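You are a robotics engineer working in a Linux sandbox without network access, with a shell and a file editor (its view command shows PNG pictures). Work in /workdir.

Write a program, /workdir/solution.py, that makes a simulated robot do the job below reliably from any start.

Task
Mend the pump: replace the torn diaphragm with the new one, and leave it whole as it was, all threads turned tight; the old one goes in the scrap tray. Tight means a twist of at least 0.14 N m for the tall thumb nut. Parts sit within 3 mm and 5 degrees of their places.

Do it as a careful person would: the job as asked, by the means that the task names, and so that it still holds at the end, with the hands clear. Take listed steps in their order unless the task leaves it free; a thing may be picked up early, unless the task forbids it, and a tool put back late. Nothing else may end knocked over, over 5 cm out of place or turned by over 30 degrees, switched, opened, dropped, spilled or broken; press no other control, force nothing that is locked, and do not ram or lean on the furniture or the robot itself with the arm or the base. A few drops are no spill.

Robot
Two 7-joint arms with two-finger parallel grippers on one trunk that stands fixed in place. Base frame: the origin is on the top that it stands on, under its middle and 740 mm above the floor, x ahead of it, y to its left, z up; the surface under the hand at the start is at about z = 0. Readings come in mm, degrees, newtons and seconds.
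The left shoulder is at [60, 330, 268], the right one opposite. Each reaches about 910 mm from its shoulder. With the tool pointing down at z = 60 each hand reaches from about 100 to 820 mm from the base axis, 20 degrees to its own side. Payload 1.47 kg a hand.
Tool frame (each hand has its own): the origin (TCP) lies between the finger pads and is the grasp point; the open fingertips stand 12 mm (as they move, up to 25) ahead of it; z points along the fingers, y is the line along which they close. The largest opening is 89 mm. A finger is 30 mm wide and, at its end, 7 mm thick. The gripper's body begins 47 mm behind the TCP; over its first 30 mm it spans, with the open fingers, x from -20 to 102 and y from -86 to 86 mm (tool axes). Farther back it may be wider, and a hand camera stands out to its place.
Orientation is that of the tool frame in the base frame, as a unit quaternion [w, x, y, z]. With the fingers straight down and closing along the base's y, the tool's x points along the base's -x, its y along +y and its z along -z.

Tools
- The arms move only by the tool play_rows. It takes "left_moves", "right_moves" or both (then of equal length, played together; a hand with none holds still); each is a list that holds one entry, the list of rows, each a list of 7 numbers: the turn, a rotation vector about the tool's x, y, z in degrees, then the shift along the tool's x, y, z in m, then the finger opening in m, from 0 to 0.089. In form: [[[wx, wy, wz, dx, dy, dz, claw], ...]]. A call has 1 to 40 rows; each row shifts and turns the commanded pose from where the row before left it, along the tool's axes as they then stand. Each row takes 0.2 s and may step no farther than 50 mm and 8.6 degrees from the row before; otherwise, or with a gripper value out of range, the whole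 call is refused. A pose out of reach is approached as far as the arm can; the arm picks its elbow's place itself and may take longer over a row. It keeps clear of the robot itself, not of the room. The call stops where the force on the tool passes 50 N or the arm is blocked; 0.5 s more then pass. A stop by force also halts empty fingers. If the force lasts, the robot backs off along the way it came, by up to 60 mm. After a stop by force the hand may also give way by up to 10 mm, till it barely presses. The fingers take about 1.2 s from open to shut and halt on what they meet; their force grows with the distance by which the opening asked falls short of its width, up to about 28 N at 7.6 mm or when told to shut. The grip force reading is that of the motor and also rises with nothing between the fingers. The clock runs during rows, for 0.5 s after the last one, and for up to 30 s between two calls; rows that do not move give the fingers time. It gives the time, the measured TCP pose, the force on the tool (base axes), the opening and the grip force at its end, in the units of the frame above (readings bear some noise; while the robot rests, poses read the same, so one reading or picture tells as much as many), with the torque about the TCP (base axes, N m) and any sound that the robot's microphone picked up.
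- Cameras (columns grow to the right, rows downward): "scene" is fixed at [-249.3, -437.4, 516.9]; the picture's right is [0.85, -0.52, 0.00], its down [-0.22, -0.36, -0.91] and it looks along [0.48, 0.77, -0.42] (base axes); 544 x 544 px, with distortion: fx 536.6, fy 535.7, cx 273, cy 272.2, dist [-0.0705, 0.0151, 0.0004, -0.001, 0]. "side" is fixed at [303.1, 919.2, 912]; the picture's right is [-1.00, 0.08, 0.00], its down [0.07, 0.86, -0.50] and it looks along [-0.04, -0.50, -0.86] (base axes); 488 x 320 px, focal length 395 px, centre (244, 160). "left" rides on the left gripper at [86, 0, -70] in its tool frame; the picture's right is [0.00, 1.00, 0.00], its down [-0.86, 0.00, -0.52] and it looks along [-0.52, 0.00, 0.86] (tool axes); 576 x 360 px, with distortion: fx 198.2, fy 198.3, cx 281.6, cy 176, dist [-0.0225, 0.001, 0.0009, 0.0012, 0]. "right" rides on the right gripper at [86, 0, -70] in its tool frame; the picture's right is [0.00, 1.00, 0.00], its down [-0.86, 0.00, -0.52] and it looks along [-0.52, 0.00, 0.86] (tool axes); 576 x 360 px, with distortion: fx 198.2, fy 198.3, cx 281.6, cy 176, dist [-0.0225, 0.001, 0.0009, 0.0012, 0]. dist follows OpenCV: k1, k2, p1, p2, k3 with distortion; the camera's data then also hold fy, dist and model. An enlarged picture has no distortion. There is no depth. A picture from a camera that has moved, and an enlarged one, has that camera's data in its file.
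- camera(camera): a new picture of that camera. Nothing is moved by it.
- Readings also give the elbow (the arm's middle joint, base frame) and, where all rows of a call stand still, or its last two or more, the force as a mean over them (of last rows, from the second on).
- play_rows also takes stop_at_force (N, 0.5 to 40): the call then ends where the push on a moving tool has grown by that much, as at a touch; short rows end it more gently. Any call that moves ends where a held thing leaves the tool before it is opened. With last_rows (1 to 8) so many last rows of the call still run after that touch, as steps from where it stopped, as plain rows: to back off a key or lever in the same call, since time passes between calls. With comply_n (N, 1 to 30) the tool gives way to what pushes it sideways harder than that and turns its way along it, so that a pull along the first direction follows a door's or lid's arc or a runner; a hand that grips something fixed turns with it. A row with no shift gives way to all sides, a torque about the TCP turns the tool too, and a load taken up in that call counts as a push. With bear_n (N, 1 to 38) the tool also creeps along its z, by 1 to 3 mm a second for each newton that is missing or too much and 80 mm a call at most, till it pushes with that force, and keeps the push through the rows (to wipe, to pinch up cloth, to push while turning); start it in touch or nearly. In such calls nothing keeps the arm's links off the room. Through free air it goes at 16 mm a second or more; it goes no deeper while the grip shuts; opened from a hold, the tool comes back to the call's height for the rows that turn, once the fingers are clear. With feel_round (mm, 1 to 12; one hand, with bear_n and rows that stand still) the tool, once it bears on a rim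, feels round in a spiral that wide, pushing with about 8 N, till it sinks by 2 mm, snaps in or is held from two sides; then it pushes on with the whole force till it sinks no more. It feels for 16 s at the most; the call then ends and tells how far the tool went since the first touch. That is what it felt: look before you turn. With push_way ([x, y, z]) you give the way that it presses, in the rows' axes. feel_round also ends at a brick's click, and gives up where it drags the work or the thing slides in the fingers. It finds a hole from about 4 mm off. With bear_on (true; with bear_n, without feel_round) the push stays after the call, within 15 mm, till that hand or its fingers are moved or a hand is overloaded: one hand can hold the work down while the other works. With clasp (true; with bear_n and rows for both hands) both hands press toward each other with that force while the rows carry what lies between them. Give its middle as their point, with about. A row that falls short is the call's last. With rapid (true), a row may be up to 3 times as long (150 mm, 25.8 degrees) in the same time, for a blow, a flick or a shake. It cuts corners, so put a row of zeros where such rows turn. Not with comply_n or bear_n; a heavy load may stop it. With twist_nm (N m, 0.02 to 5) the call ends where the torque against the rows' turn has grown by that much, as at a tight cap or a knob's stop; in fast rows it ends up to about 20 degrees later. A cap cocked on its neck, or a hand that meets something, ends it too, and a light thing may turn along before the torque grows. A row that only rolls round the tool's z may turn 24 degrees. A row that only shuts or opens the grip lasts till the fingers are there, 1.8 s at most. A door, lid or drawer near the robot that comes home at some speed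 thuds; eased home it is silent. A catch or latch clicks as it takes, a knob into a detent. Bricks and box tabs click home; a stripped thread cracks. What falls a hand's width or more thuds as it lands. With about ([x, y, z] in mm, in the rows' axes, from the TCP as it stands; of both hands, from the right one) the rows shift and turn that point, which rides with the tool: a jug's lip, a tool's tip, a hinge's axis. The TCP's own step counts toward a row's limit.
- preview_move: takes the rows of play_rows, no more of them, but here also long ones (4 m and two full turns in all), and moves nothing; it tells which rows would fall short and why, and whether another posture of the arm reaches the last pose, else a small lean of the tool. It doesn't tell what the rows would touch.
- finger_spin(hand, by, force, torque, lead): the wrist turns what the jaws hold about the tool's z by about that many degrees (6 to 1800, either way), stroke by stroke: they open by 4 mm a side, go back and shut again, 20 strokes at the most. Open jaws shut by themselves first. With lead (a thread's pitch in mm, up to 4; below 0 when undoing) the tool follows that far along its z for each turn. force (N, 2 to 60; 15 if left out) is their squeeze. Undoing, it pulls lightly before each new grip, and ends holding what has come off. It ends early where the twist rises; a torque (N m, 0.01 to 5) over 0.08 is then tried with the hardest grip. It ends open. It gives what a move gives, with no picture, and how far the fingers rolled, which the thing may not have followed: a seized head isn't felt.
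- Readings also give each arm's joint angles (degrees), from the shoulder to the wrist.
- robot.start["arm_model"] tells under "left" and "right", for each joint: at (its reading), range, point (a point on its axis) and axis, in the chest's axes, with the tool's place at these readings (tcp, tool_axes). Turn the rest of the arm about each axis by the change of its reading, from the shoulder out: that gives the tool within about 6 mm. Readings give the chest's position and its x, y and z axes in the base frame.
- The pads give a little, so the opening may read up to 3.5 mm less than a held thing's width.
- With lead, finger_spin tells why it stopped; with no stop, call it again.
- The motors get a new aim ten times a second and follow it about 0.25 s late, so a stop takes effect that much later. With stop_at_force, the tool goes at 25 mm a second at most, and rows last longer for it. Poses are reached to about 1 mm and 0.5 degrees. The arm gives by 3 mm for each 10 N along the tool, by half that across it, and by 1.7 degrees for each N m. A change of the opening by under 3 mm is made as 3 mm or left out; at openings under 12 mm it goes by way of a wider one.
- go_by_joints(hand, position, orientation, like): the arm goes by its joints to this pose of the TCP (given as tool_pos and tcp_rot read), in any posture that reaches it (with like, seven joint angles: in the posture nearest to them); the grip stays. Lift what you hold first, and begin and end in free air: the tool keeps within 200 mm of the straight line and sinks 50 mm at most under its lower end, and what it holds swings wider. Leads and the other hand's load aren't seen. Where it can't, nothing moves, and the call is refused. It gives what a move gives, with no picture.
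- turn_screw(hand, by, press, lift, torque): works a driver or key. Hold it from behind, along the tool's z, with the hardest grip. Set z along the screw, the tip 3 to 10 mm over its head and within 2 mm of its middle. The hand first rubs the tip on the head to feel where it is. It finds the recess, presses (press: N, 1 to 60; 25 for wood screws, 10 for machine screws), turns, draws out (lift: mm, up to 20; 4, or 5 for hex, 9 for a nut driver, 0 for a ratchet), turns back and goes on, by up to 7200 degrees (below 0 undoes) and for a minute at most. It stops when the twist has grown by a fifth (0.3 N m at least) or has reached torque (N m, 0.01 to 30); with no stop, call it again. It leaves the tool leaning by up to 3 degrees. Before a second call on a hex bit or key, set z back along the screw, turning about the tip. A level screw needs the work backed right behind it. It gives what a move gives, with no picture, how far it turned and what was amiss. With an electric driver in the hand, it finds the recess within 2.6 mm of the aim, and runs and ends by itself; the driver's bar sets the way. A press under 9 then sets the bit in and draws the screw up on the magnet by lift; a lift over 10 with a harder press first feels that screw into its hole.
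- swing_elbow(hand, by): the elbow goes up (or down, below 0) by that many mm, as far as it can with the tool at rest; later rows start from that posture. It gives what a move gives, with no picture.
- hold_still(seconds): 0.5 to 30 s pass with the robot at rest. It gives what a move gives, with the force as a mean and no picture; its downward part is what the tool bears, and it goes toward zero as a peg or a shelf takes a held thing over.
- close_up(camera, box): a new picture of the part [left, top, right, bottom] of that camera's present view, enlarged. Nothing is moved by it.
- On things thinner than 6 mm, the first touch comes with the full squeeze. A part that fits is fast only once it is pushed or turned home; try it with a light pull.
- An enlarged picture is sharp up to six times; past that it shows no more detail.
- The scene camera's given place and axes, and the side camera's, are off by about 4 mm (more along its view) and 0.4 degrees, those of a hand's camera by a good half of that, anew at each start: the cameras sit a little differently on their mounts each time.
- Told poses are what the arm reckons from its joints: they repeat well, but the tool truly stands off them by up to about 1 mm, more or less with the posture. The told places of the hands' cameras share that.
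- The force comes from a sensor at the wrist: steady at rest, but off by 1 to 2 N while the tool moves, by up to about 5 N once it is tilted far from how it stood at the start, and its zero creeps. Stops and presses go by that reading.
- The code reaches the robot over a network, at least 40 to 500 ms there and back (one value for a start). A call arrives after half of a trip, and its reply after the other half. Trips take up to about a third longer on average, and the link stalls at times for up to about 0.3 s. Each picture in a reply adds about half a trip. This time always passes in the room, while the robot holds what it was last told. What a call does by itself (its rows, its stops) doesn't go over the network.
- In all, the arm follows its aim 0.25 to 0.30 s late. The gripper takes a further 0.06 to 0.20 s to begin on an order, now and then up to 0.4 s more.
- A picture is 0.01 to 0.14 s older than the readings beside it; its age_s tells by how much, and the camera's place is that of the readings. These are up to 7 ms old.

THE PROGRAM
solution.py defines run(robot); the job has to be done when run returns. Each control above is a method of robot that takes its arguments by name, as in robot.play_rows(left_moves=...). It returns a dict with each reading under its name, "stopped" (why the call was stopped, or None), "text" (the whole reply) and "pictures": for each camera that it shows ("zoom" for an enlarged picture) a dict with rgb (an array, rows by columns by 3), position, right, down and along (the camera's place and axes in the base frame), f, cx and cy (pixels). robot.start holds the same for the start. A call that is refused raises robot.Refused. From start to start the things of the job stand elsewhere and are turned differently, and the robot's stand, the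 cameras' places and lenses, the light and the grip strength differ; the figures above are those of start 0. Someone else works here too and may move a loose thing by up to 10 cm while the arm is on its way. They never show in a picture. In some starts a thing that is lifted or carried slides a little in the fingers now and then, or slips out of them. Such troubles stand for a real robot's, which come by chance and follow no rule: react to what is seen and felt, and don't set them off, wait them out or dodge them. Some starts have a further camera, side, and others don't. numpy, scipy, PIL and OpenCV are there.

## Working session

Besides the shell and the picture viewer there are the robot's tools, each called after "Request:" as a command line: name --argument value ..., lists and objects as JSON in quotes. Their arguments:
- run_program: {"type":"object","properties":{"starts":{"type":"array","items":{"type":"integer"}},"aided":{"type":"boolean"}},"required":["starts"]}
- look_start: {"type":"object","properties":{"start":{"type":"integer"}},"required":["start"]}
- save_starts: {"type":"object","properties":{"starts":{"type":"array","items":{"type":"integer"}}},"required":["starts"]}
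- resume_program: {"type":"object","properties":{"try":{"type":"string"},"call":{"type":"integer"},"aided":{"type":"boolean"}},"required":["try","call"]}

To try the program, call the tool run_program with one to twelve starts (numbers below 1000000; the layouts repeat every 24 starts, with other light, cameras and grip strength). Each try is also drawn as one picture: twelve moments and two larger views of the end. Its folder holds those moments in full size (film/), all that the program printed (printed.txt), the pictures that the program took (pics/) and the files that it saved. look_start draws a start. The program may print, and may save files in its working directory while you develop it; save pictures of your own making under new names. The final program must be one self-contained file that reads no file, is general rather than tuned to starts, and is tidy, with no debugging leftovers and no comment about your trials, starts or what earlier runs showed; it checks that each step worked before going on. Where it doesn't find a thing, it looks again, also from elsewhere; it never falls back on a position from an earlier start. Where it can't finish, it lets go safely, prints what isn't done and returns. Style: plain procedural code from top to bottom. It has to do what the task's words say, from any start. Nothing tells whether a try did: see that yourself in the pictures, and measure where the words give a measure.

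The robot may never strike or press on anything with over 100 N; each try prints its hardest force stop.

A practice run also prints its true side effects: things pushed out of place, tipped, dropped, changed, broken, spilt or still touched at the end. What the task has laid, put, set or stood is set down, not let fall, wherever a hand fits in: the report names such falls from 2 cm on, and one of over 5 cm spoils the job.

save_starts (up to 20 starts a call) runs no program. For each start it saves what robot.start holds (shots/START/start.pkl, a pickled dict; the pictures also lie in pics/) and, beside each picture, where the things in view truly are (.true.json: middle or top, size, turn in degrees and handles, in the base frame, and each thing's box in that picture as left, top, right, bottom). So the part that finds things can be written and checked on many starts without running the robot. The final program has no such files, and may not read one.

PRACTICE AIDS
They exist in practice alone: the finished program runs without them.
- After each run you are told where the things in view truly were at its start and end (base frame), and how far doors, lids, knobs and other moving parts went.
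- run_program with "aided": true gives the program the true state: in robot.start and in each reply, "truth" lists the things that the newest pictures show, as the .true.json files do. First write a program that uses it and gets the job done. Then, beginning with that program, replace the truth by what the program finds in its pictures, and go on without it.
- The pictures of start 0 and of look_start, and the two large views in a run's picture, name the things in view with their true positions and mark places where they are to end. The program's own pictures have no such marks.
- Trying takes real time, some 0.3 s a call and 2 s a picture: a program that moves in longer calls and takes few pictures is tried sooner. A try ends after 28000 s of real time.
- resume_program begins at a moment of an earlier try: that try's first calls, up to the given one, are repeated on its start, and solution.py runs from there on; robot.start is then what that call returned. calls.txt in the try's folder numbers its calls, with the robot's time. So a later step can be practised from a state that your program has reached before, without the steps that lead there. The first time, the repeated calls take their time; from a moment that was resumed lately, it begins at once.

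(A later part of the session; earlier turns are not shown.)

```bash
cd /workdir; grep -v "^gbj\|fine" runs/010_start12/log.txt | cut -c1-230 | sed -n 1,175p
```

```text
[330. 298. 119.] -81.0 [array([368., 304., 154.]), array([308., 330., 154.]), array([319., 261., 154.])]
turn 0 t=17.4 p=[368.3, 304.4, 181.8] yaw=94.9 tilt=[ 0.1 -0.4] F=[0.7, -0.4, -0.1] T=[0.04, -0.14, 0.03] w=22.0 g=28.3 None
     [([368.0, 304.0, 155.0], 119.0, 0), ([308.0, 330.0, 154.0], -81.0, 0), ([319.0, 261.0, 154.0], -81.0, 0)]
turn 1 t=25.3 p=[368.1, 304.6, 183.6] yaw=95.5 tilt=[ 0.08 -0.08] F=[3.6, 0.5, 0.0] T=[-0.03, -0.06, 0.01] w=21.1 g=27.7 None
     [([368.0, 304.0, 155.0], -41.0, 0), ([308.0, 330.0, 154.0], -81.0, 0), ([319.0, 261.0, 154.0], -81.0, 0)]
turn 2 t=32.4 p=[368.1, 304.5, 184.0] yaw=95.4 tilt=[ 0.25 -0.23] F=[3.3, 1.0, -0.1] T=[0.0, -0.04, -0.02] w=22.0 g=27.6 None
     [([368.0, 304.0, 156.0], 159.0, 0), ([308.0, 330.0, 154.0], -81.0, 0), ([319.0, 261.0, 154.0], -81.0, 0)]
turn 3 t=39.7 p=[368.3, 304.8, 185.1] yaw=95.7 tilt=[0.16 0.01] F=[2.4, 3.1, 0.1] T=[0.03, -0.12, -0.01] w=22.0 g=27.3 None
     [([368.0, 304.0, 156.0], 0.0, 0), ([308.0, 330.0, 154.0], -81.0, 0), ([319.0, 261.0, 154.0], -81.0, 0)]
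turn 4 t=46.8 p=[368.1, 304.7, 185.9] yaw=95.7 tilt=[ 0.26 -0.39] F=[3.5, 0.9, 0.0] T=[-0.03, 0.03, -0.02] w=21.1 g=27.5 None
     [([368.0, 304.0, 157.0], -160.0, 0), ([308.0, 330.0, 154.0], -81.0, 0), ([319.0, 261.0, 154.0], -81.0, 0)]
turn 5 t=53.6 p=[368.1, 304.6, 187.4] yaw=95.5 tilt=[ 0.09 -0.24] F=[2.9, 1.4, -0.1] T=[0.03, -0.19, -0.01] w=22.0 g=27.8 None
     [([368.0, 304.0, 157.0], 40.0, 0), ([308.0, 330.0, 154.0], -81.0, 0), ([319.0, 261.0, 154.0], -81.0, 0)]
turn 6 t=60.5 p=[368.1, 304.8, 187.9] yaw=95.6 tilt=[ 0.01 -0.16] F=[2.6, 1.3, -0.4] T=[0.08, -0.17, -0.02] w=22.0 g=28.0 None
     [([368.0, 304.0, 158.0], -120.0, 0), ([308.0, 330.0, 154.0], -81.0, 0), ([319.0, 261.0, 154.0], -81.0, 0)]
turn 7 t=67.6 p=[368.3, 304.7, 188.8] yaw=95.3 tilt=[ 0.08 -0.08] F=[3.2, 1.3, 0.0] T=[0.0, -0.02, -0.02] w=21.1 g=27.9 None
     [([368.0, 304.0, 158.0], 80.0, 0), ([308.0, 330.0, 154.0], -81.0, 0), ([319.0, 261.0, 154.0], -81.0, 0)]
turn 8 t=74.7 p=[368.1, 304.5, 190.3] yaw=95.5 tilt=[ 0.08 -0.08] F=[3.2, 1.5, -0.3] T=[0.04, 0.02, -0.03] w=22.0 g=28.0 None
     [([368.0, 304.0, 159.0], -79.0, 0), ([308.0, 330.0, 154.0], -81.0, 0), ([319.0, 261.0, 154.0], -81.0, 0)]
 pull t=76.3 p=[368.1, 304.5, 190.3] yaw=95.3 tilt=[ 0.01 -0.16] F=[2.1, -0.3, -5.1] T=[0.08, -0.01, 0.02] w=22.0 g=27.9 None [2.22, -0.04, -4.65]
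turn 9 t=83.3 p=[368.0, 304.9, 191.0] yaw=95.4 tilt=[ 0.18 -0.32] F=[2.4, 1.2, -0.3] T=[0.07, -0.07, -0.02] w=22.0 g=27.8 None
     [([368.0, 304.0, 160.0], 121.0, 0), ([308.0, 330.0, 154.0], -81.0, 0), ([319.0, 261.0, 154.0], -81.0, 0)]
 pull t=85.0 p=[367.9, 304.8, 191.1] yaw=95.5 tilt=[ 0.18 -0.32] F=[5.6, 1.4, -4.6] T=[0.04, -0.07, 0.0] w=22.0 g=27.7 None [5.57, 1.18, -4.93]
turn 10 t=92.1 p=[368.0, 304.8, 192.0] yaw=95.2 tilt=[ 0.18 -0.32] F=[0.2, -0.2, -0.1] T=[0.03, 0.01, 0.0] w=21.1 g=28.5 None
     [([368.0, 304.0, 160.0], -39.0, 0), ([308.0, 330.0, 154.0], -81.0, 0), ([319.0, 261.0, 154.0], -81.0, 0)]
 pull t=93.7 p=[367.8, 304.6, 194.1] yaw=94.9 tilt=[ 0.01 -0.32] F=[0.0, -0.3, -0.6] T=[0.05, -0.01, -0.01] w=21.1 g=27.8 None [0.06, -0.23, -0.57]
lift t=95.5 p=[368.1, 304.5, 210.7] yaw=94.9 tilt=[ 0.18 -0.32] F=[-0.1, -0.2, -0.5] T=[0.03, -0.01, -0.01] w=21.1 g=28.2 None
     [([368.0, 304.0, 179.0], -39.0, 0), ([308.0, 330.0, 154.0], -81.0, 0), ([319.0, 261.0, 154.0], -81.0, 0)]
try 3 0 0 [-0.4 -0.3 -0.1] t=99.6 p=[370.8, 303.7, 199.7] yaw=94.9 tilt=[ 0.01 -0.32] F=[-0.4, -0.2, 0.4] T=[0.03, -0.01, 0.0] w=21.1 g=28.1 stopped in row 4 (left hand): the force on the tool changed 
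     [([371.0, 303.0, 168.0], -39.0, 0), ([308.0, 330.0, 154.0], -81.0, 0), ([319.0, 261.0, 154.0], -81.0, 0)]
try 2 0 0 [-0.6  0.   0.2] t=104.8 p=[369.5, 304.4, 198.1] yaw=94.9 tilt=[-0.33  0.15] F=[0.0, 0.0, -0.3] T=[0.0, 0.02, 0.0] w=21.1 g=27.9 stopped in row 4 (left hand): the force on the tool changed 
     [([369.0, 304.0, 167.0], -39.0, 1), ([308.0, 330.0, 154.0], -81.0, 0), ([319.0, 261.0, 154.0], -81.0, 0)]
try 1.5 0 0 [-0.1  0.2 -0.1] t=110.1 p=[369.1, 304.6, 197.9] yaw=95.5 tilt=[-0.15 -0.33] F=[-0.6, 0.1, -0.3] T=[0.0, 0.03, 0.0] w=21.1 g=27.9 stopped in row 5 (left hand): the force on the tool changed 
     [([369.0, 304.0, 167.0], -39.0, 1), ([308.0, 330.0, 154.0], -81.0, 0), ([319.0, 261.0, 154.0], -81.0, 0)]
try 1 0 0 [-0.2 -0.9  0.5] t=115.6 p=[368.7, 303.7, 197.9] yaw=94.9 tilt=[-0.07 -0.25] F=[-0.2, 0.8, -0.6] T=[0.05, 0.02, 0.0] w=21.1 g=27.6 stopped in row 5 (left hand): the force on the tool changed 
     [([369.0, 304.0, 166.0], -39.0, 1), ([308.0, 330.0, 154.0], -81.0, 0), ([319.0, 261.0, 154.0], -81.0, 0)]
try 0 2 0 [-0.4  0.1 -0.2] t=121.1 p=[368.1, 305.4, 197.8] yaw=95.4 tilt=[ 0.02 -0.49] F=[1.0, -2.4, -1.3] T=[-0.1, -0.1, -0.01] w=21.1 g=28.1 stopped in row 5 (left hand): the force on the tool changed 
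     [([368.0, 305.0, 166.0], -39.0, 1), ([308.0, 330.0, 154.0], -81.0, 0), ([319.0, 261.0, 154.0], -81.0, 0)]
try 0 -1.5 0 [ 0.4 -0.1  0.5] t=126.7 p=[368.8, 303.1, 198.1] yaw=94.9 tilt=[-0.33  0.15] F=[-0.1, 0.0, -0.5] T=[-0.01, -0.03, -0.01] w=21.1 g=28.1 stopped in row 5 (left hand): the force on the tool changed 
     [([369.0, 303.0, 167.0], -40.0, 3), ([308.0, 330.0, 154.0], -81.0, 0), ([319.0, 261.0, 154.0], -81.0, 0)]
try -1 0 0 [ 0.2 -0.2  0.3] t=132.7 p=[368.2, 304.6, 191.6] yaw=94.9 tilt=[0.39 0.42] F=[2.7, 0.8, -0.6] T=[0.07, -0.12, 0.01] w=21.1 g=28.2 stopped in row 8 (left hand): the force on the tool changed 
     [([368.0, 304.0, 160.0], -40.0, 0), ([308.0, 330.0, 154.0], -81.0, 0), ([319.0, 261.0, 154.0], -81.0, 0)]
try 0 0 0 [ 0.1  0.3 -0.2] t=138.8 p=[368.1, 304.5, 191.8] yaw=94.9 tilt=[0.23 0.42] F=[-0.3, -0.3, 0.3] T=[0.06, -0.02, -0.01] w=21.1 g=27.6 stopped in row 7 (left hand): the force on the tool changed 
     [([368.0, 304.0, 160.0], -40.0, 0), ([308.0, 330.0, 154.0], -81.0, 0), ([319.0, 260.0, 154.0], -81.0, 0)]
turn 0 t=142.0 p=[368.0, 303.9, 191.0] yaw=-105.0 tilt=[ 0.07 -0.09] F=[-0.1, -0.5, -0.2] T=[0.05, -0.02, 0.01] w=21.1 g=28.0 None 
     [([368.0, 304.0, 159.0], 120.0, 0), ([308.0, 330.0, 154.0], -81.0, 0), ([319.0, 261.0, 154.0], -81.0, 0)]
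 pull t=143.6 p=[368.0, 303.9, 191.0] yaw=-105.0 tilt=[ 0.07 -0.09] F=[1.3, -0.7, -5.7] T=[0.07, -0.09, -0.02] w=21.1 g=27.9 None [1.67, -0.47, -5.23]
 down t=144.9 p=[368.1, 303.9, 191.0] yaw=-105.0 tilt=[0. 0.] F=[-1.5, 0.1, -1.0] T=[0.01, -0.04, -0.02] w=21.1 g=27.7 None
 back t=148.1 p=[368.3, 303.7, 191.0] yaw=95.3 tilt=[-0.17  0.15] F=[-0.2, -0.1, 0.0] T=[0.0, -0.05, -0.01] w=30.4 g=0.0 None
turn 1 t=152.2 p=[368.5, 304.5, 190.4] yaw=-104.8 tilt=[0.04 0.32] F=[-1.7, 2.6, 1.8] T=[0.04, -0.08, 0.01] w=22.0 g=27.1 None 
     [([368.0, 304.0, 159.0], -80.0, 0), ([308.0, 330.0, 154.0], -81.0, 0), ([319.0, 260.0, 154.0], -81.0, 0)]
 pull t=153.8 p=[368.4, 304.5, 190.4] yaw=-104.9 tilt=[0.11 0.23] F=[1.2, -0.1, -5.6] T=[0.04, -0.09, -0.03] w=22.0 g=28.0 None [1.58, -0.04, -5.19]
 down t=155.0 p=[368.5, 304.5, 190.4] yaw=-104.8 tilt=[0.11 0.23] F=[-3.0, 2.8, -0.2] T=[0.04, -0.05, -0.01] w=22.0 g=27.9 None
 back t=158.3 p=[367.7, 304.0, 189.4] yaw=95.3 tilt=[0.15 0.17] F=[-0.1, -0.3, 0.0] T=[0.04, -0.03, -0.01] w=30.8 g=0.0 None
turn 2 t=161.7 p=[368.1, 304.5, 189.0] yaw=-104.8 tilt=[0.18 0.14] F=[0.2, -0.2, -0.2] T=[0.08, -0.05, -0.03] w=22.0 g=27.9 None 
     [([368.0, 304.0, 158.0], 81.0, 0), ([308.0, 330.0, 154.0], -81.0, 0), ([319.0, 260.0, 154.0], -81.0, 0)]
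 pull t=163.3 p=[368.1, 304.5, 189.0] yaw=-104.8 tilt=[0.18 0.14] F=[1.6, -0.3, -5.0] T=[0.01, -0.05, -0.02] w=22.0 g=27.8 None [1.86, -0.43, -4.61]
 down t=164.6 p=[368.1, 304.5, 189.0] yaw=-104.8 tilt=[0.18 0.14] F=[-1.2, -0.4, -0.2] T=[0.07, 0.0, -0.02] w=22.0 g=27.8 None
 back t=167.8 p=[368.3, 303.9, 189.1] yaw=95.4 tilt=[-0.17  0.15] F=[-0.3, 0.0, 0.0] T=[-0.01, -0.06, -0.01] w=30.8 g=0.1 None
turn 3 t=171.7 p=[368.0, 304.3, 188.3] yaw=-105.0 tilt=[ 0.16 -0.02] F=[0.0, -0.2, -0.2] T=[0.04, -0.02, -0.03] w=21.1 g=27.8 None 
     [([368.0, 304.0, 158.0], -119.0, 0), ([308.0, 330.0, 154.0], -81.0, 0), ([319.0, 260.0, 154.0], -81.0, 0)]
 back t=174.9 p=[368.2, 303.4, 187.3] yaw=95.5 tilt=[-0.09  0.24] F=[0.0, 0.0, -0.5] T=[0.0, -0.03, -0.01] w=30.4 g=0.0 None
turn 4 t=178.9 p=[367.9, 303.9, 186.8] yaw=-105.0 tilt=[0.09 0.07] F=[-0.4, -0.2, -0.2] T=[0.01, 0.01, -0.01] w=22.0 g=28.2 None 
     [([368.0, 304.0, 157.0], 40.0, 0), ([308.0, 330.0, 154.0], -81.0, 0), ([319.0, 260.0, 154.0], -81.0, 0)]
 back t=182.4 p=[367.9, 304.1, 186.8] yaw=95.2 tilt=[-0.17  0.15] F=[-0.2, -0.4, -0.1] T=[0.06, -0.05, -0.01] w=30.8 g=0.1 None
turn 5 t=185.8 p=[368.2, 304.5, 186.3] yaw=-105.0 tilt=[0.02 0.16] F=[-0.2, 0.0, -0.2] T=[0.05, -0.05, -0.02] w=22.0 g=27.7 None 
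     [([368.0, 304.0, 157.0], -159.0, 0), ([308.0, 330.0, 154.0], -81.0, 0), ([319.0, 260.0, 154.0], -81.0, 0)]
 back t=189.3 p=[368.2, 304.1, 186.1] yaw=95.5 tilt=[-0.08  0.08] F=[-0.2, -0.1, 0.2] T=[0.01, -0.05, -0.01] w=30.8 g=0.0 None
turn 6 t=193.3 p=[368.1, 304.6, 185.4] yaw=-105.0 tilt=[ 0.32 -0.04] F=[0.0, -0.3, 0.2] T=[0.05, -0.02, -0.03] w=21.1 g=27.5 None 
     [([368.0, 304.0, 156.0], 1.0, 0), ([308.0, 330.0, 154.0], -81.0, 0), ([319.0, 260.0, 154.0], -81.0, 0)]
 back t=196.5 p=[368.2, 304.1, 185.0] yaw=95.4 tilt=[0.07 0.25] F=[0.2, -0.3, -0.1] T=[0.04, 0.01, -0.01] w=30.4 g=0.2 None
turn 7 t=200.0 p=[368.1, 304.4, 184.1] yaw=-105.1 tilt=[0.09 0.07] F=[-0.4, 0.0, 0.1] T=[0.01, -0.14, -0.03] w=22.0 g=28.1 None 
     [([368.0, 304.0, 156.0], 160.0, 0), ([308.0, 330.0, 154.0], -81.0, 0), ([319.0, 260.0, 154.0], -81.0, 0)]
 back t=203.2 p=[368.3, 304.3, 184.1] yaw=95.3 tilt=[0. 0.] F=[0.3, -0.1, -0.9] T=[0.01, 0.02, -0.01] w=30.8 g=0.2 None
turn 8 t=206.8 p=[368.2, 304.6, 183.4] yaw=-105.0 tilt=[0.18 0.14] F=[-1.8, 0.5, 2.6] T=[0.03, 0.0, -0.01] w=22.0 g=27.9 None 
     [([368.0, 304.0, 155.0], -39.0, 0), ([308.0, 330.0, 154.0], -81.0, 0), ([319.0, 260.0, 154.0], -81.0, 0)]
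 back t=210.3 p=[367.7, 304.3, 182.5] yaw=95.5 tilt=[-0.08 -0.08] F=[0.0, -0.1, -0.4] T=[0.0, -0.01, -0.02] w=30.8 g=0.0 None
turn 9 t=214.1 p=[368.0, 304.5, 182.0] yaw=-104.9 tilt=[0.27 0.21] F=[0.3, -0.6, -0.2] T=[0.15, 0.03, 0.0] w=21.1 g=27.9 None 
     [([368.0, 304.0, 154.0], 120.0, 0), ([308.0, 330.0, 154.0], -81.0, 0), ([319.0, 260.0, 154.0], -81.0, 0)]
 back t=217.6 p=[368.6, 304.4, 181.5] yaw=95.5 tilt=[-0.02  0.32] F=[0.1, -0.2, -0.3] T=[0.03, 0.0, -0.02] w=30.4 g=0.1 None
turn 10 t=220.9 p=[368.4, 303.6, 181.2] yaw=-70.5 tilt=[-0.12  0.23] F=[0.5, -1.5, -0.1] T=[0.04, 0.0, -0.06] w=21.1 g=28.2 stopped in row 11 (left hand): the torque grew by the amount ["left joints allow a turn about the tool's z
     [([368.0, 304.0, 154.0], -54.0, 0), ([308.0, 330.0, 154.0], -81.0, 0), ([319.0, 260.0, 154.0], -81.0, 0)]
  more t=222.6 p=[368.3, 303.7, 181.2] yaw=-71.8 tilt=[-0.03  0.16] F=[-0.9, -0.2, 0.2] T=[0.04, -0.07, 0.18] w=21.6 g=27.8 None
     [([368.0, 304.0, 154.0], -54.0, 0), ([308.0, 330.0, 154.0], -81.0, 0), ([319.0, 260.0, 154.0], -81.0, 0)]
  more t=224.2 p=[368.3, 303.8, 181.2] yaw=-73.9 tilt=[-0.02  0.16] F=[-1.7, -0.1, 1.2] T=[-0.01, -0.01, 0.21] w=21.6 g=27.6 None
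     [([368.0, 304.0, 154.0], -56.0, 0), ([308.0, 330.0, 154.0], -81.0, 0), ([319.0, 260.0, 154.0], -81.0, 0)]
  more t=225.8 p=[368.3, 303.9, 181.2] yaw=-76.0 tilt=[-0.02  0.16] F=[1.0, -0.4, 0.1] T=[0.05, -0.12, 0.18] w=21.6 g=28.2 None
     [([368.0, 304.0, 154.0], -57.0, 0), ([308.0, 330.0, 154.0], -81.0, 0), ([319.0, 260.0, 154.0], -81.0, 0)]
  more t=227.5 p=[368.2, 303.9, 181.2] yaw=-77.9 tilt=[-0.02  0.16] F=[0.1, -0.4, 0.1] T=[0.03, -0.18, 0.2] w=21.6 g=27.9 None
     [([368.0, 304.0, 154.0], -58.0, 0), ([308.0, 330.0, 154.0], -81.0, 0), ([319.0, 260.0, 154.0], -81.0, 0)]
  more t=229.1 p=[368.2, 304.0, 181.2] yaw=-80.0 tilt=[-0.01  0.16] F=[0.3, -0.2, 0.5] T=[0.06, 0.1, 0.22] w=21.6 g=27.7 None
     [([368.0, 304.0, 154.0], -58.0, 0), ([308.0, 330.0, 154.0], -81.0, 0), ([319.0, 260.0, 154.0], -81.0, 0)]
  more t=230.8 p=[368.2, 304.1, 181.2] yaw=-82.0 tilt=[-0.01  0.16] F=[-0.9, -0.2, 1.3] T=[0.02, 0.08, 0.21] w=22.0 g=28.2 None
     [([368.0, 304.0, 154.0], -59.0, 0), ([308.0, 330.0, 154.0], -81.0, 0), ([319.0, 260.0, 154.0], -81.0, 0)]
  more t=232.4 p=[368.2, 304.2, 180.9] yaw=-84.2 tilt=[-0.01  0.16] F=[0.3, -0.7, -0.1] T=[0.11, -0.04, 0.18] w=22.0 g=28.0 None
     [([368.0, 304.0, 154.0], -59.0, 0), ([308.0, 330.0, 154.0], -81.0, 0), ([319.0, 260.0, 154.0], -81.0, 0)]
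  more t=234.0 p=[368.2, 304.3, 180.8] yaw=-86.3 tilt=[-0.08  0.08] F=[0.3, -0.1, 0.2] T=[0.03, -0.14, 0.13] w=22.0 g=28.0 None
     [([368.0, 304.0, 154.0], -59.0, 0), ([308.0, 330.0, 154.0], -81.0, 0), ([319.0, 260.0, 154.0], -81.0, 0)]
     [([368.0, 304.0, 154.0], -59.0, 0), ([308.0, 330.0, 154.0], -81.0, 0), ([319.0, 260.0, 154.0], -81.0, 0)]
turn 0 t=248.2 p=[307.7, 330.6, 181.3] yaw=100.6 tilt=[ 0.25 -0.06] F=[-1.8, 3.3, 1.6] T=[0.13, -0.04, -0.04] w=21.6 g=27.6 None
     [([368.0, 304.0, 154.0], -59.0, 0), ([308.0, 330.0, 155.0], 118.0, 0), ([319.0, 260.0, 154.0], -81.0, 0)]
turn 1 t=255.5 p=[307.8, 330.3, 181.8] yaw=100.3 tilt=[-0.01  0.16] F=[-1.7, 4.0, 0.3] T=[0.0, 0.0, -0.03] w=21.6 g=28.0 None
     [([368.0, 304.0, 154.0], -59.0, 0), ([308.0, 330.0, 155.0], -42.0, 0), ([319.0, 260.0, 154.0], -81.0, 0)]
turn 2 t=262.8 p=[307.7, 330.8, 182.9] yaw=100.4 tilt=[0.23 0.1 ] F=[-1.6, 2.6, 0.0] T=[0.14, 0.0, -0.03] w=22.0 g=27.8 None
     [([368.0, 304.0, 154.0], -59.0, 0), ([308.0, 330.0, 156.0], 159.0, 0), ([319.0, 260.0, 154.0], -81.0, 0)]
turn 3 t=269.9 p=[308.0, 330.2, 184.2] yaw=100.6 tilt=[-0.01  0.16] F=[-2.6, 3.2, 1.3] T=[0.1, -0.03, -0.04] w=21.6 g=28.2 None
     [([368.0, 304.0, 154.0], -59.0, 0), ([308.0, 330.0, 156.0], -2.0, 0), ([319.0, 260.0, 154.0], -81.0, 0)]
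turn 4 t=277.2 p=[307.8, 330.8, 185.9] yaw=100.6 tilt=[0.16 0.01] F=[-2.1, 2.7, 1.7] T=[0.19, 0.03, -0.03] w=21.6 g=28.1 None
     [([368.0, 304.0, 154.0], -59.0, 0), ([308.0, 330.0, 157.0], -161.0, 0), ([319.0, 260.0, 154.0], -81.0, 0)]
turn 5 t=284.7 p=[308.0, 330.2, 186.4] yaw=100.4 tilt=[-0.09  0.07] F=[-2.0, 3.0, 1.4] T=[0.12, 0.04, -0.02] w=22.0 g=27.6 None
     [([368.0, 304.0, 154.0], -59.0, 0), ([308.0, 330.0, 157.0], 39.0, 0), ([319.0, 260.0, 154.0], -81.0, 0)]
turn 6 t=292.0 p=[307.8, 330.3, 187.1] yaw=100.6 tilt=[0. 0.] F=[-2.1, 3.5, 2.0] T=[0.07, 0.02, -0.03] w=21.6 g=27.9 None
     [([368.0, 304.0, 154.0], -59.0, 0), ([308.0, 330.0, 158.0], -121.0, 0), ([319.0, 260.0, 154.0], -81.0, 0)]
turn 7 t=299.3 p=[308.1, 330.3, 188.4] yaw=100.7 tilt=[0.07 0.09] F=[-1.5, 3.3, 1.8] T=[0.14, 0.01, -0.04] w=21.6 g=27.6 None
     [([368.0, 304.0, 154.0], -59.0, 0), ([308.0, 330.0, 158.0], 80.0, 0), ([319.0, 260.0, 154.0], -81.0, 0)]
turn 8 t=306.4 p=[307.7, 330.2, 189.1] yaw=100.3 tilt=[0. 0.] F=[-2.0, 3.6, 1.0] T=[0.11, -0.05, -0.04] w=22.0 g=27.9 None
     [([368.0, 304.0, 154.0], -59.0, 0), ([308.0, 330.0, 159.0], -80.0, 0), ([319.0, 260.0, 154.0], -81.0, 0)]
 pull t=308.0 p=[307.7, 330.1, 189.1] yaw=100.4 tilt=[0.07 0.09] F=[1.5, 3.3, -5.8] T=[0.17, -0.15, -0.03] w=22.0 g=27.9 None [1.54, 3.36, -5.52]
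turn 9 t=315.1 p=[307.9, 330.1, 189.8] yaw=100.7 tilt=[-0.09  0.07] F=[-1.3, 4.1, 0.1] T=[0.1, -0.06, -0.04] w=21.6 g=27.5 None
     [([368.0, 304.0, 154.0], -59.0, 0), ([308.0, 330.0, 160.0], 119.0, 0), ([319.0, 260.0, 154.0], -81.0, 0)]
 pull t=316.7 p=[307.9, 330.1, 189.9] yaw=100.9 tilt=[0.06 0.25] F=[1.1, 3.7, -4.6] T=[0.14, -0.13, 0.0] w=21.6 g=28.5 None [1.26, 3.81, -4.68]
turn 10 t=324.0 p=[308.1, 329.6, 191.5] yaw=100.3 tilt=[0.07 0.09] F=[-0.3, 0.2, 0.5] T=[0.07, -0.01, -0.03] w=21.6 g=27.7 None
     [([368.0, 304.0, 154.0], -59.0, 0), ([308.0, 330.0, 160.0], -41.0, 0), ([319.0, 260.0, 154.0], -81.0, 0)]
 pull t=325.6 p=[307.6, 329.9, 193.3] yaw=100.1 tilt=[ 0.25 -0.06] F=[-0.1, -0.3, -0.3] T=[0.05, -0.05, -0.03] w=21.6 g=27.9 None [-0.01, -0.43, -0.43]
lift t=327.5 p=[307.8, 329.2, 209.8] yaw=100.1 tilt=[ 0.25 -0.06] F=[-0.1, -0.4, -0.4] T=[0.05, -0.05, -0.03] w=21.6 g=28.3 None
     [([368.0, 304.0, 154.0], -59.0, 0), ([308.0, 329.0, 178.0], -41.0, 1), ([319.0, 260.0, 154.0], -81.0, 0)]
try 0 0 0 [-0.2  0.2  0.7] t=332.4 p=[308.2, 330.4, 191.6] yaw=100.1 tilt=[-0.22 -0.26] F=[0.1, -0.5, 0.5] T=[0.08, 0.02, -0.02] w=21.6 g=27.8 stopped in row 8 (left hand): the force on the tool changed 
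     [([368.0, 304.0, 154.0], -59.0, 0), ([308.0, 330.0, 160.0], -40.0, 0), ([319.0, 260.0, 154.0], -81.0, 0)]
turn 0 t=335.6 p=[307.8, 329.4, 190.6] yaw=-100.6 tilt=[-0.25 -0.06] F=[-4.5, -2.5, 5.6] T=[0.07, -0.02, 0.0] w=21.6 g=27.9 None 
     [([368.0, 304.0, 154.0], -59.0, 0), ([308.0, 330.0, 159.0], 121.0, 0), ([319.0, 260.0, 154.0], -81.0, 0)]
 pull t=337.3 p=[307.8, 329.5, 190.6] yaw=-100.5 tilt=[-0.34 -0.13] F=[-2.1, -2.3, 0.3] T=[0.04, -0.1, -0.04] w=21.6 g=27.7 None [-1.98, -2.26, 0.14]
 down t=338.5 p=[307.8, 329.5, 190.5] yaw=-100.5 tilt=[-0.5  -0.12] F=[-4.7, -2.4, 4.3] T=[0.05, -0.04, -0.04] w=21.6 g=27.6 None
 back t=342.4 p=[308.5, 330.3, 189.1] yaw=100.2 tilt=[-0.41  0.04] F=[-0.3, -0.6, -0.1] T=[0.07, -0.07, -0.02] w=30.4 g=0.0 None
turn 1 t=346.7 p=[307.9, 329.7, 188.3] yaw=-100.3 tilt=[-0.57 -0.03] F=[-6.0, -1.9, 6.4] T=[0.03, 0.0, 0.01] w=21.6 g=28.4 None 
     [([368.0, 304.0, 154.0], -59.0, 0), ([308.0, 330.0, 159.0], -80.0, 0), ([319.0, 260.0, 154.0], -81.0, 0)]
 pull t=348.4 p=[307.9, 329.8, 188.3] yaw=-100.4 tilt=[-0.66 -0.1 ] F=[-2.1, -2.1, 0.4] T=[0.04, -0.04, -0.02] w=21.6 g=27.5 None [-2.13, -2.04, 0.31]
 down t=349.6 p=[307.9, 329.8, 188.3] yaw=-100.3 tilt=[-0.66 -0.1 ] F=[-4.7, -2.2, 4.0] T=[0.01, 0.02, 0.0] w=21.6 g=27.6 None
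 back t=353.5 p=[308.6, 330.1, 186.0] yaw=100.2 tilt=[-0.34  0.13] F=[-0.1, -0.5, 0.0] T=[0.06, -0.04, -0.03] w=30.8 g=0.1 None
turn 2 t=357.5 p=[307.8, 329.8, 185.3] yaw=-100.3 tilt=[-0.57 -0.03] F=[-5.8, -1.4, 7.1] T=[-0.03, 0.12, 0.0] w=22.0 g=27.7 None 
     [([368.0, 304.0, 154.0], -59.0, 0), ([308.0, 330.0, 158.0], 80.0, 0), ([319.0, 260.0, 154.0], -81.0, 0)]
 pull t=359.1 p=[307.7, 329.7, 185.3] yaw=-100.1 tilt=[-0.48  0.04] F=[-2.0, -2.0, 0.1] T=[0.01, 0.13, -0.04] w=22.0 g=28.0 None [-2.14, -1.79, 0.31]
 down t=360.5 p=[307.8, 329.7, 185.3] yaw=-100.1 tilt=[-0.48  0.04] F=[-4.4, -1.7, 3.8] T=[-0.02, 0.17, -0.05] w=22.0 g=28.1 None
 back t=364.4 p=[309.0, 329.8, 183.5] yaw=100.1 tilt=[-0.09  0.07] F=[-0.1, -0.5, 0.2] T=[0.06, -0.04, -0.02] w=30.8 g=0.0 None
turn 3 t=367.8 p=[307.8, 330.1, 182.3] yaw=-100.1 tilt=[-0.13  0.34] F=[-0.7, -0.8, 0.1] T=[0.06, -0.03, 0.0] w=21.6 g=27.6 None 
     [([368.0, 304.0, 154.0], -59.0, 0), ([308.0, 330.0, 158.0], -118.0, 0), ([319.0, 260.0, 154.0], -81.0, 0)]
 back t=371.3 p=[308.3, 330.2, 182.9] yaw=100.1 tilt=[-0.31 -0.19] F=[0.0, -0.3, 0.1] T=[0.05, -0.02, -0.02] w=31.2 g=0.2 None
turn 4 t=374.9 p=[307.9, 329.9, 182.1] yaw=-100.7 tilt=[-0.25 -0.06] F=[-3.3, -2.5, 1.2] T=[0.0, -0.03, 0.0] w=21.6 g=27.7 None 
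     [([368.0, 304.0, 154.0], -59.0, 0), ([308.0, 330.0, 157.0], 40.0, 0), ([319.0, 260.0, 154.0], -81.0, 0)]
 back t=378.6 p=[308.6, 329.7, 181.3] yaw=100.3 tilt=[-0.4  -0.12] F=[-0.1, -0.4, 0.2] T=[0.06, -0.03, -0.02] w=30.4 g=0.1 None
turn 5 t=382.3 p=[307.8, 330.2, 180.6] yaw=-100.2 tilt=[-0.09 -0.07] F=[-0.5, -0.8, 0.4] T=[0.16, -0.07, -0.01] w=22.0 g=27.6 None 
     [([368.0, 304.0, 154.0], -59.0, 0), ([308.0, 330.0, 157.0], -160.0, 0), ([319.0, 260.0, 154.0], -81.0, 0)]
 back t=385.8 p=[308.3, 330.1, 180.6] yaw=100.1 tilt=[-0.48 -0.04] F=[0.1, -0.5, 0.4] T=[0.07, -0.02, -0.03] w=30.8 g=0.1 None
turn 6 t=389.4 p=[307.7, 330.1, 180.0] yaw=-100.6 tilt=[-0.32  0.03] F=[-3.2, -3.3, 1.6] T=[0.05, -0.07, 0.0] w=21.1 g=28.2 None 
     [([368.0, 304.0, 154.0], -59.0, 0), ([308.0, 330.0, 156.0], 2.0, 0), ([319.0, 260.0, 154.0], -81.0, 0)]
 back t=393.3 p=[308.1, 330.6, 179.3] yaw=100.2 tilt=[-0.4  -0.12] F=[-0.1, -0.7, 0.1] T=[0.1, -0.04, -0.02] w=31.2 g=0.2 None
turn 7 t=397.0 p=[307.7, 329.6, 179.1] yaw=-100.4 tilt=[-0.16  0.01] F=[-3.0, -2.8, 1.7] T=[0.08, -0.04, 0.0] w=21.6 g=27.9 None 
     [([368.0, 304.0, 154.0], -59.0, 0), ([308.0, 330.0, 156.0], 160.0, 0), ([319.0, 260.0, 154.0], -81.0, 0)]
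 back t=400.6 p=[308.3, 330.1, 178.5] yaw=100.2 tilt=[-0.25  0.06] F=[0.2, -0.6, 0.0] T=[0.08, 0.01, -0.02] w=31.2 g=0.1 None
turn 8 t=404.6 p=[307.8, 330.3, 177.7] yaw=-100.3 tilt=[-0.22  0.26] F=[-0.4, -0.2, 0.7] T=[0.07, 0.01, -0.02] w=22.0 g=27.8 None 
     [([368.0, 304.0, 154.0], -59.0, 0), ([308.0, 330.0, 155.0], -40.0, 0), ([319.0, 260.0, 154.0], -81.0, 0)]
 back t=407.8 p=[308.7, 330.3, 177.7] yaw=100.2 tilt=[-0.32 -0.03] F=[-0.2, -0.3, 0.0] T=[0.04, -0.05, -0.01] w=30.8 g=0.1 None
turn 9 t=411.5 p=[307.9, 330.1, 176.8] yaw=-100.4 tilt=[-0.31  0.19] F=[-4.0, -1.7, 2.1] T=[0.05, -0.06, -0.01] w=21.1 g=28.0 None 
     [([368.0, 304.0, 154.0], -59.0, 0), ([308.0, 330.0, 154.0], 121.0, 0), ([319.0, 260.0, 154.0], -81.0, 0)]
 back t=415.3 p=[308.7, 330.1, 176.9] yaw=100.1 tilt=[-0.25  0.06] F=[-0.2, -0.3, 0.4] T=[0.03, -0.06, -0.03] w=31.2 g=0.0 None
turn 10 t=418.7 p=[308.0, 329.7, 175.9] yaw=-71.3 tilt=[-0.21  0.29] F=[0.3, -1.5, 0.2] T=[0.11, -0.01, -0.19] w=21.1 g=27.8 stopped in row 11 (left hand): the torque grew by the amount ["left joints allow a turn about the tool's 
     [([368.0, 304.0, 154.0], -59.0, 0), ([308.0, 330.0, 154.0], -58.0, 0), ([319.0, 260.0, 154.0], -81.0, 0)]
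  more t=420.4 p=[307.9, 329.7, 175.9] yaw=-72.8 tilt=[-0.28  0.2 ] F=[-0.3, -0.5, 0.6] T=[0.07, 0.0, 0.15] w=21.1 g=28.0 None
     [([368.0, 304.0, 154.0], -59.0, 0), ([308.0, 330.0, 154.0], -58.0, 0), ([319.0, 260.0, 154.0], -81.0, 0)]
  more t=422.0 p=[307.9, 329.8, 175.9] yaw=-74.4 tilt=[-0.2  0.3] F=[-0.3, -0.8, 0.5] T=[0.09, 0.03, 0.21] w=21.1 g=27.4 None
     [([368.0, 304.0, 154.0], -59.0, 0), ([308.0, 330.0, 154.0], -58.0, 0), ([319.0, 260.0, 154.0], -81.0, 0)]
  more t=423.6 p=[307.9, 330.0, 175.9] yaw=-76.5 tilt=[-0.2  0.3] F=[-1.0, 0.1, 1.2] T=[0.02, -0.05, 0.18] w=21.1 g=28.1 None
     [([368.0, 304.0, 154.0], -59.0, 0), ([308.0, 330.0, 154.0], -58.0, 0), ([319.0, 260.0, 154.0], -81.0, 0)]
  more t=425.3 p=[307.8, 330.1, 175.8] yaw=-78.6 tilt=[-0.19  0.31] F=[1.1, -0.7, 0.4] T=[0.08, -0.01, 0.17] w=21.6 g=27.9 None
     [([368.0, 304.0, 154.0], -59.0, 0), ([308.0, 330.0, 154.0], -59.0, 0), ([319.0, 260.0, 154.0], -81.0, 0)]
  more t=426.9 p=[307.8, 330.1, 175.8] yaw=-80.5 tilt=[-0.1   0.24] F=[0.7, -0.9, 0.4] T=[0.11, 0.1, 0.16] w=21.6 g=27.9 None
```

```bash
cd /workdir && grep -v "^gbj\|fine" runs/010_start12/log.txt | cut -c1-330 | tail -12; echo; grep -v "^gbj\|fine\|^turn\|^ back\|^ pull\|^ down\|160.0\]\|15[0-9].0\], " runs/010_start4/log.txt | cut -c1-170 | head -90
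```

```text
     [([368.0, 304.0, 154.0], -59.0, 0), ([308.0, 330.0, 154.0], -61.0, 0), ([319.0, 260.0, 160.0], 122.0, 0)]
 pull t=512.0 p=[319.2, 260.3, 191.1] yaw=85.5 tilt=[0. 0.] F=[4.9, -4.3, -6.5] T=[0.02, -0.11, -0.05] w=22.0 g=27.8 None [4.9, -4.12, -6.51]
turn 10 t=519.3 p=[318.6, 260.1, 192.1] yaw=85.2 tilt=[0.18 0.32] F=[0.4, -1.2, 0.4] T=[0.1, -0.01, -0.02] w=22.0 g=27.7 None
     [([368.0, 304.0, 154.0], -59.0, 0), ([308.0, 330.0, 154.0], -61.0, 0), ([319.0, 261.0, 160.0], -38.0, 1)]
 pull t=520.9 p=[319.2, 260.5, 194.9] yaw=85.1 tilt=[0.33 0.15] F=[0.6, -2.1, 0.3] T=[0.01, -0.03, -0.03] w=22.0 g=28.0 None [-0.2, -2.03, -0.12]
lift t=522.8 p=[319.1, 260.2, 210.9] yaw=85.1 tilt=[0.09 0.24] F=[0.3, -0.5, 0.1] T=[0.05, 0.02, -0.02] w=22.0 g=28.1 None
     [([368.0, 304.0, 154.0], -59.0, 0), ([308.0, 330.0, 154.0], -61.0, 0), ([319.0, 261.0, 179.0], -39.0, 1)]
try 1 0 0 [ 0.1 -0.4 -0.3] t=526.8 p=[319.7, 260.3, 199.0] yaw=85.1 tilt=[ 0.4 -0.1] F=[-0.4, -0.6, 0.3] T=[0.07, 0.0, -0.03] w=22.0 g=28.0 stopped in row 4 (left hand): the force on the tool changed 
     [([368.0, 304.0, 154.0], -59.0, 0), ([308.0, 330.0, 154.0], -61.0, 0), ([320.0, 261.0, 167.0], -39.0, 2)]
fs t=549.1 p=[320.0, 261.0, 197.1] yaw=-45.2 tilt=[0.09 0.21] F=[-0.1, -1.1, 1.6] T=[0.04, 0.02, -0.02] w=0.0 g=22.5 the grip shut on nothing ['fingers rolled: 310.0', 'strokes: 2', 'stopped: the grip shut on nothing']
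     [([368.0, 304.0, 154.0], -59.0, 0), ([308.0, 330.0, 154.0], -61.0, 0), ([319.0, 260.0, 160.0], 10.0, 0)]
     [([368.0, 304.0, 154.0], -59.0, 0), ([308.0, 330.0, 154.0], -61.0, 0), ([319.0, 260.0, 160.0], 9.0, 0)]

[318. 300. 119.] -84.0 [array([357., 304., 154.]), array([298., 333., 154.]), array([306., 263., 154.])]
lift t=98.4 p=[356.9, 304.2, 210.2] yaw=95.1 tilt=[ 0.33 -0.15] F=[0.3, -0.2, -0.1] T=[0.03, 0.05, 0.01] w=21.7 g=28.4 None
put t=107.1 p=[490.1, 419.4, 44.4] yaw=9.8 tilt=[-0.12  0.1 ] F=[-0.4, 0.2, 1.2] T=[-0.04, 0.01, 0.03] w=21.7 g=27.6 stopped in row 6 (left hand): the force on the tool c
lift t=208.3 p=[297.5, 333.1, 210.0] yaw=100.6 tilt=[0.22 0.26] F=[0.1, 0.4, -0.4] T=[-0.07, 0.03, 0.02] w=22.0 g=27.4 None
put t=219.1 p=[495.8, 464.9, 31.4] yaw=10.1 tilt=[ 0.03 -0.34] F=[0.3, 0.2, 0.1] T=[-0.04, 0.06, 0.03] w=0.0 g=22.5 None
     []
     []
     []
     []
     []
     []
     []
     []
     []
     []
     []
lift t=313.4 p=[306.6, 262.9, 210.0] yaw=84.2 tilt=[0.1 0.4] F=[0.5, 0.2, -0.1] T=[-0.03, 0.08, 0.03] w=21.7 g=28.2 None
     []
put t=322.1 p=[539.4, 455.0, 44.7] yaw=10.0 tilt=[-0.25  0.21] F=[0.3, 0.2, 0.3] T=[-0.05, 0.1, 0.04] w=21.7 g=28.2 stopped in row 7 (left hand): the force on the tool ch
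take t=335.0 p=[318.7, 300.3, 169.9] yaw=5.8 tilt=[0.11 0.12] F=[0.3, 0.3, 0.4] T=[-0.15, 0.1, 0.0] w=25.9 g=27.5 None
put t=346.2 p=[190.1, 130.2, 48.9] yaw=-57.0 tilt=[0.01 0.26] F=[0.8, 0.1, -2.8] T=[-0.02, 0.13, 0.03] w=25.9 g=28.2 stopped in row 7 (left hand): the force on the tool c
take t=359.5 p=[318.5, 300.8, 146.6] yaw=-84.4 tilt=[-0.23 -0.25] F=[0.6, 0.1, 0.2] T=[-0.06, 0.1, 0.01] w=16.1 g=27.6 None
put t=371.6 p=[85.2, 115.4, 41.6] yaw=-82.8 tilt=[-0.01  0.16] F=[0.7, 0.2, -2.7] T=[-0.05, 0.1, 0.04] w=16.1 g=28.0 stopped in row 7 (left hand): the force on the tool c
take t=385.2 p=[318.2, 299.7, 131.0] yaw=5.8 tilt=[-0.12  0.11] F=[0.4, 0.1, 0.2] T=[0.0, 0.06, 0.04] w=15.0 g=28.0 None
put t=398.3 p=[434.4, 587.3, 35.2] yaw=34.6 tilt=[-0.14  0.08] F=[0.0, 0.2, 0.9] T=[-0.06, 0.06, 0.04] w=15.0 g=28.6 stopped in row 8 (left hand): the force on the tool c
take t=416.8 p=[-132.1, 123.8, 48.3] yaw=-170.1 tilt=[-0.08 -0.35] F=[1.1, 0.0, 0.4] T=[-0.03, 0.08, 0.04] w=15.7 g=27.4 None
put t=430.9 p=[318.0, 299.6, 130.3] yaw=6.0 tilt=[-0.11 -0.01] F=[0.7, 0.3, 0.4] T=[-0.04, 0.11, 0.04] w=14.7 g=28.1 stopped in row 7 (left hand): the force on the tool c
     []
take t=444.8 p=[85.0, 115.1, 41.8] yaw=-83.5 tilt=[ 0. -0.] F=[0.2, 0.2, -0.1] T=[-0.07, 0.14, 0.03] w=16.1 g=27.5 None
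try 2.5 0 0 [ 0.  -0.3 -0.4] t=457.1 p=[321.1, 299.7, 197.0] yaw=-83.9 tilt=[-0.16 -0.01] F=[0.4, 0.2, -2.1] T=[-0.01, 0.08, 0.04] w=16.1 g=28.3 stopped in row 5 (left ha
     []
try 2 0 0 [-0.3 -0.6  0.2] t=462.3 p=[319.6, 299.4, 196.3] yaw=-83.8 tilt=[0.14 0.33] F=[0.6, 0.6, -2.5] T=[-0.06, 0.12, 0.03] w=16.1 g=27.4 stopped in row 4 (left hand):
     []
try 1.5 0 0 [-0.2 -0.3 -0.4] t=467.5 p=[319.1, 299.8, 196.1] yaw=-84.4 tilt=[0.15 0.33] F=[0.6, 0.3, -2.7] T=[0.01, 0.09, 0.05] w=16.1 g=28.3 stopped in row 5 (left hand)
     []
try -1.5 0 0 [-0.6  0.5 -0.6] t=472.8 p=[316.7, 300.3, 196.8] yaw=-83.8 tilt=[-0.16 -0.01] F=[1.0, 0.3, -2.6] T=[0.0, 0.03, 0.05] w=16.1 g=27.6 stopped in row 5 (left han
     []
try 0 2 0 [0.5 0.2 0.3] t=478.0 p=[318.5, 302.2, 196.9] yaw=-84.4 tilt=[0.07 0.25] F=[0.5, 0.2, -2.1] T=[-0.06, 0.12, 0.03] w=16.1 g=28.2 stopped in row 5 (left hand): th
     []
try 0 -1.5 0 [ 0.5  0.6 -0.5] t=483.1 p=[319.2, 298.9, 197.0] yaw=-83.8 tilt=[-0.16 -0.01] F=[0.7, 0.3, -2.5] T=[-0.04, 0.1, 0.03] w=16.1 g=28.2 stopped in row 5 (left ha
     []
try 0 0 3 [0.4 0.5 0.7] t=488.3 p=[318.8, 300.1, 196.5] yaw=-81.0 tilt=[-0.32 -0.03] F=[0.6, -0.3, -2.4] T=[-0.04, 0.05, 0.03] w=16.1 g=27.3 stopped in row 5 (left hand):
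     []
try 0 0 -2 [-0.3 -0.6 -0.2] t=493.4 p=[318.2, 299.4, 196.5] yaw=-85.9 tilt=[-0.08  0.08] F=[0.7, 0.1, -2.5] T=[-0.02, 0.06, 0.03] w=16.1 g=27.7 stopped in row 5 (left han
     []
try 0 0 0 [-0.6 -0.2  0. ] t=499.1 p=[317.9, 299.8, 188.9] yaw=-83.7 tilt=[ 0.33 -0.14] F=[0.7, 0.2, -2.9] T=[-0.01, 0.08, 0.05] w=16.1 g=28.0 None
     []
plate down t=503.3 p=[318.3, 300.0, 146.7] yaw=-84.2 tilt=[-0.01  0.16] F=[0.7, 0.2, -2.5] T=[-0.03, 0.1, 0.04] w=16.1 g=28.3 stopped in row 17 (left hand): the force on 
     []
     []
take t=518.0 p=[190.1, 130.0, 48.9] yaw=-57.0 tilt=[ 0.3  -0.16] F=[0.6, -0.6, 0.1] T=[0.0, 0.01, 0.0] w=25.9 g=28.1 None
try 2 0 0 [ 0.7 -0.2  0.9] t=529.9 p=[320.6, 300.0, 203.9] yaw=5.8 tilt=[ 0.13 -0.22] F=[0.5, 0.1, -2.5] T=[0.01, 0.1, 0.04] w=25.9 g=28.1 stopped in row 5 (left hand): t
     []
try -1.5 0 0 [-0.4  0.2  0.2] t=535.1 p=[316.5, 300.2, 203.8] yaw=6.3 tilt=[ 0.13 -0.22] F=[0.9, 0.2, -2.4] T=[0.0, 0.1, 0.02] w=25.9 g=27.6 stopped in row 5 (left hand):
     []
try 0 1.5 0 [-0.8 -0.3  0.7] t=540.6 p=[317.5, 300.5, 196.3] yaw=6.0 tilt=[0.11 0.12] F=[1.2, -0.7, -3.4] T=[-0.04, 0.09, 0.0] w=25.9 g=28.2 None
     []
try 0 0 3 [-0.6  0.3  0.3] t=546.3 p=[317.8, 300.2, 203.7] yaw=8.9 tilt=[0.11 0.12] F=[0.6, 0.0, -2.8] T=[0.0, 0.09, 0.03] w=25.9 g=27.9 stopped in row 5 (left hand): the
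     []
try 0 0 0 [ 0.2 -0.2  0.6] t=551.7 p=[318.6, 299.6, 195.7] yaw=6.1 tilt=[-0.22 -0.24] F=[0.6, 0.1, -3.1] T=[-0.01, 0.08, 0.04] w=25.9 g=28.4 None
     []
head down t=554.8 p=[318.8, 299.7, 170.0] yaw=6.1 tilt=[0.11 0.01] F=[0.7, -0.3, -2.3] T=[0.0, 0.12, 0.03] w=25.9 g=27.8 stopped in row 12 (left hand): the force on the t
     []
     []
take t=570.0 p=[490.4, 419.3, 40.3] yaw=10.3 tilt=[0.07 0.47] F=[0.5, 0.0, -0.2] T=[-0.02, 0.06, 0.04] w=21.7 g=28.0 None
try 0 0 0 [ 0.6 -0.7  0.6] t=583.9 p=[357.3, 303.6, 193.3] yaw=94.9 tilt=[-0.16 -0.01] F=[0.3, 0.0, -0.4] T=[0.01, 0.04, 0.03] w=21.7 g=28.0 stopped in row 7 (left hand):
     []
     []
     []
     []
     []
     []
     []
     []
     []
     []
     []
     []
     []
  more t=676.1 p=[357.2, 303.6, 172.1] yaw=82.0 tilt=[-0.06  0.25] F=[0.2, 0.4, -0.3] T=[-0.16, -0.07, 0.24] w=21.3 g=27.7 None
     []
  more t=677.7 p=[357.2, 303.7, 172.1] yaw=80.0 tilt=[-0.06  0.25] F=[-0.2, 0.3, 0.5] T=[0.04, 0.04, 0.22] w=21.3 g=27.6 None
     []
  more t=679.4 p=[357.2, 303.8, 172.1] yaw=77.9 tilt=[0.03 0.32] F=[-1.3, 0.9, 0.8] T=[-0.08, -0.05, 0.32] w=21.3 g=28.0 None
     []
     []
take t=692.4 p=[495.3, 465.1, 39.3] yaw=10.3 tilt=[-0.11 -0.01] F=[0.0, 0.3, -0.2] T=[-0.05, -0.01, 0.04] w=0.0 g=21.3 None
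try 0 0 0 [0.5 0.8 0.5] t=707.3 p=[298.7, 333.1, 179.4] yaw=100.6 tilt=[-0.09  0.07] F=[0.0, 0.1, 0.8] T=[-0.02, -0.01, 0.04] w=0.0 g=22.2 None
     []
     []
```

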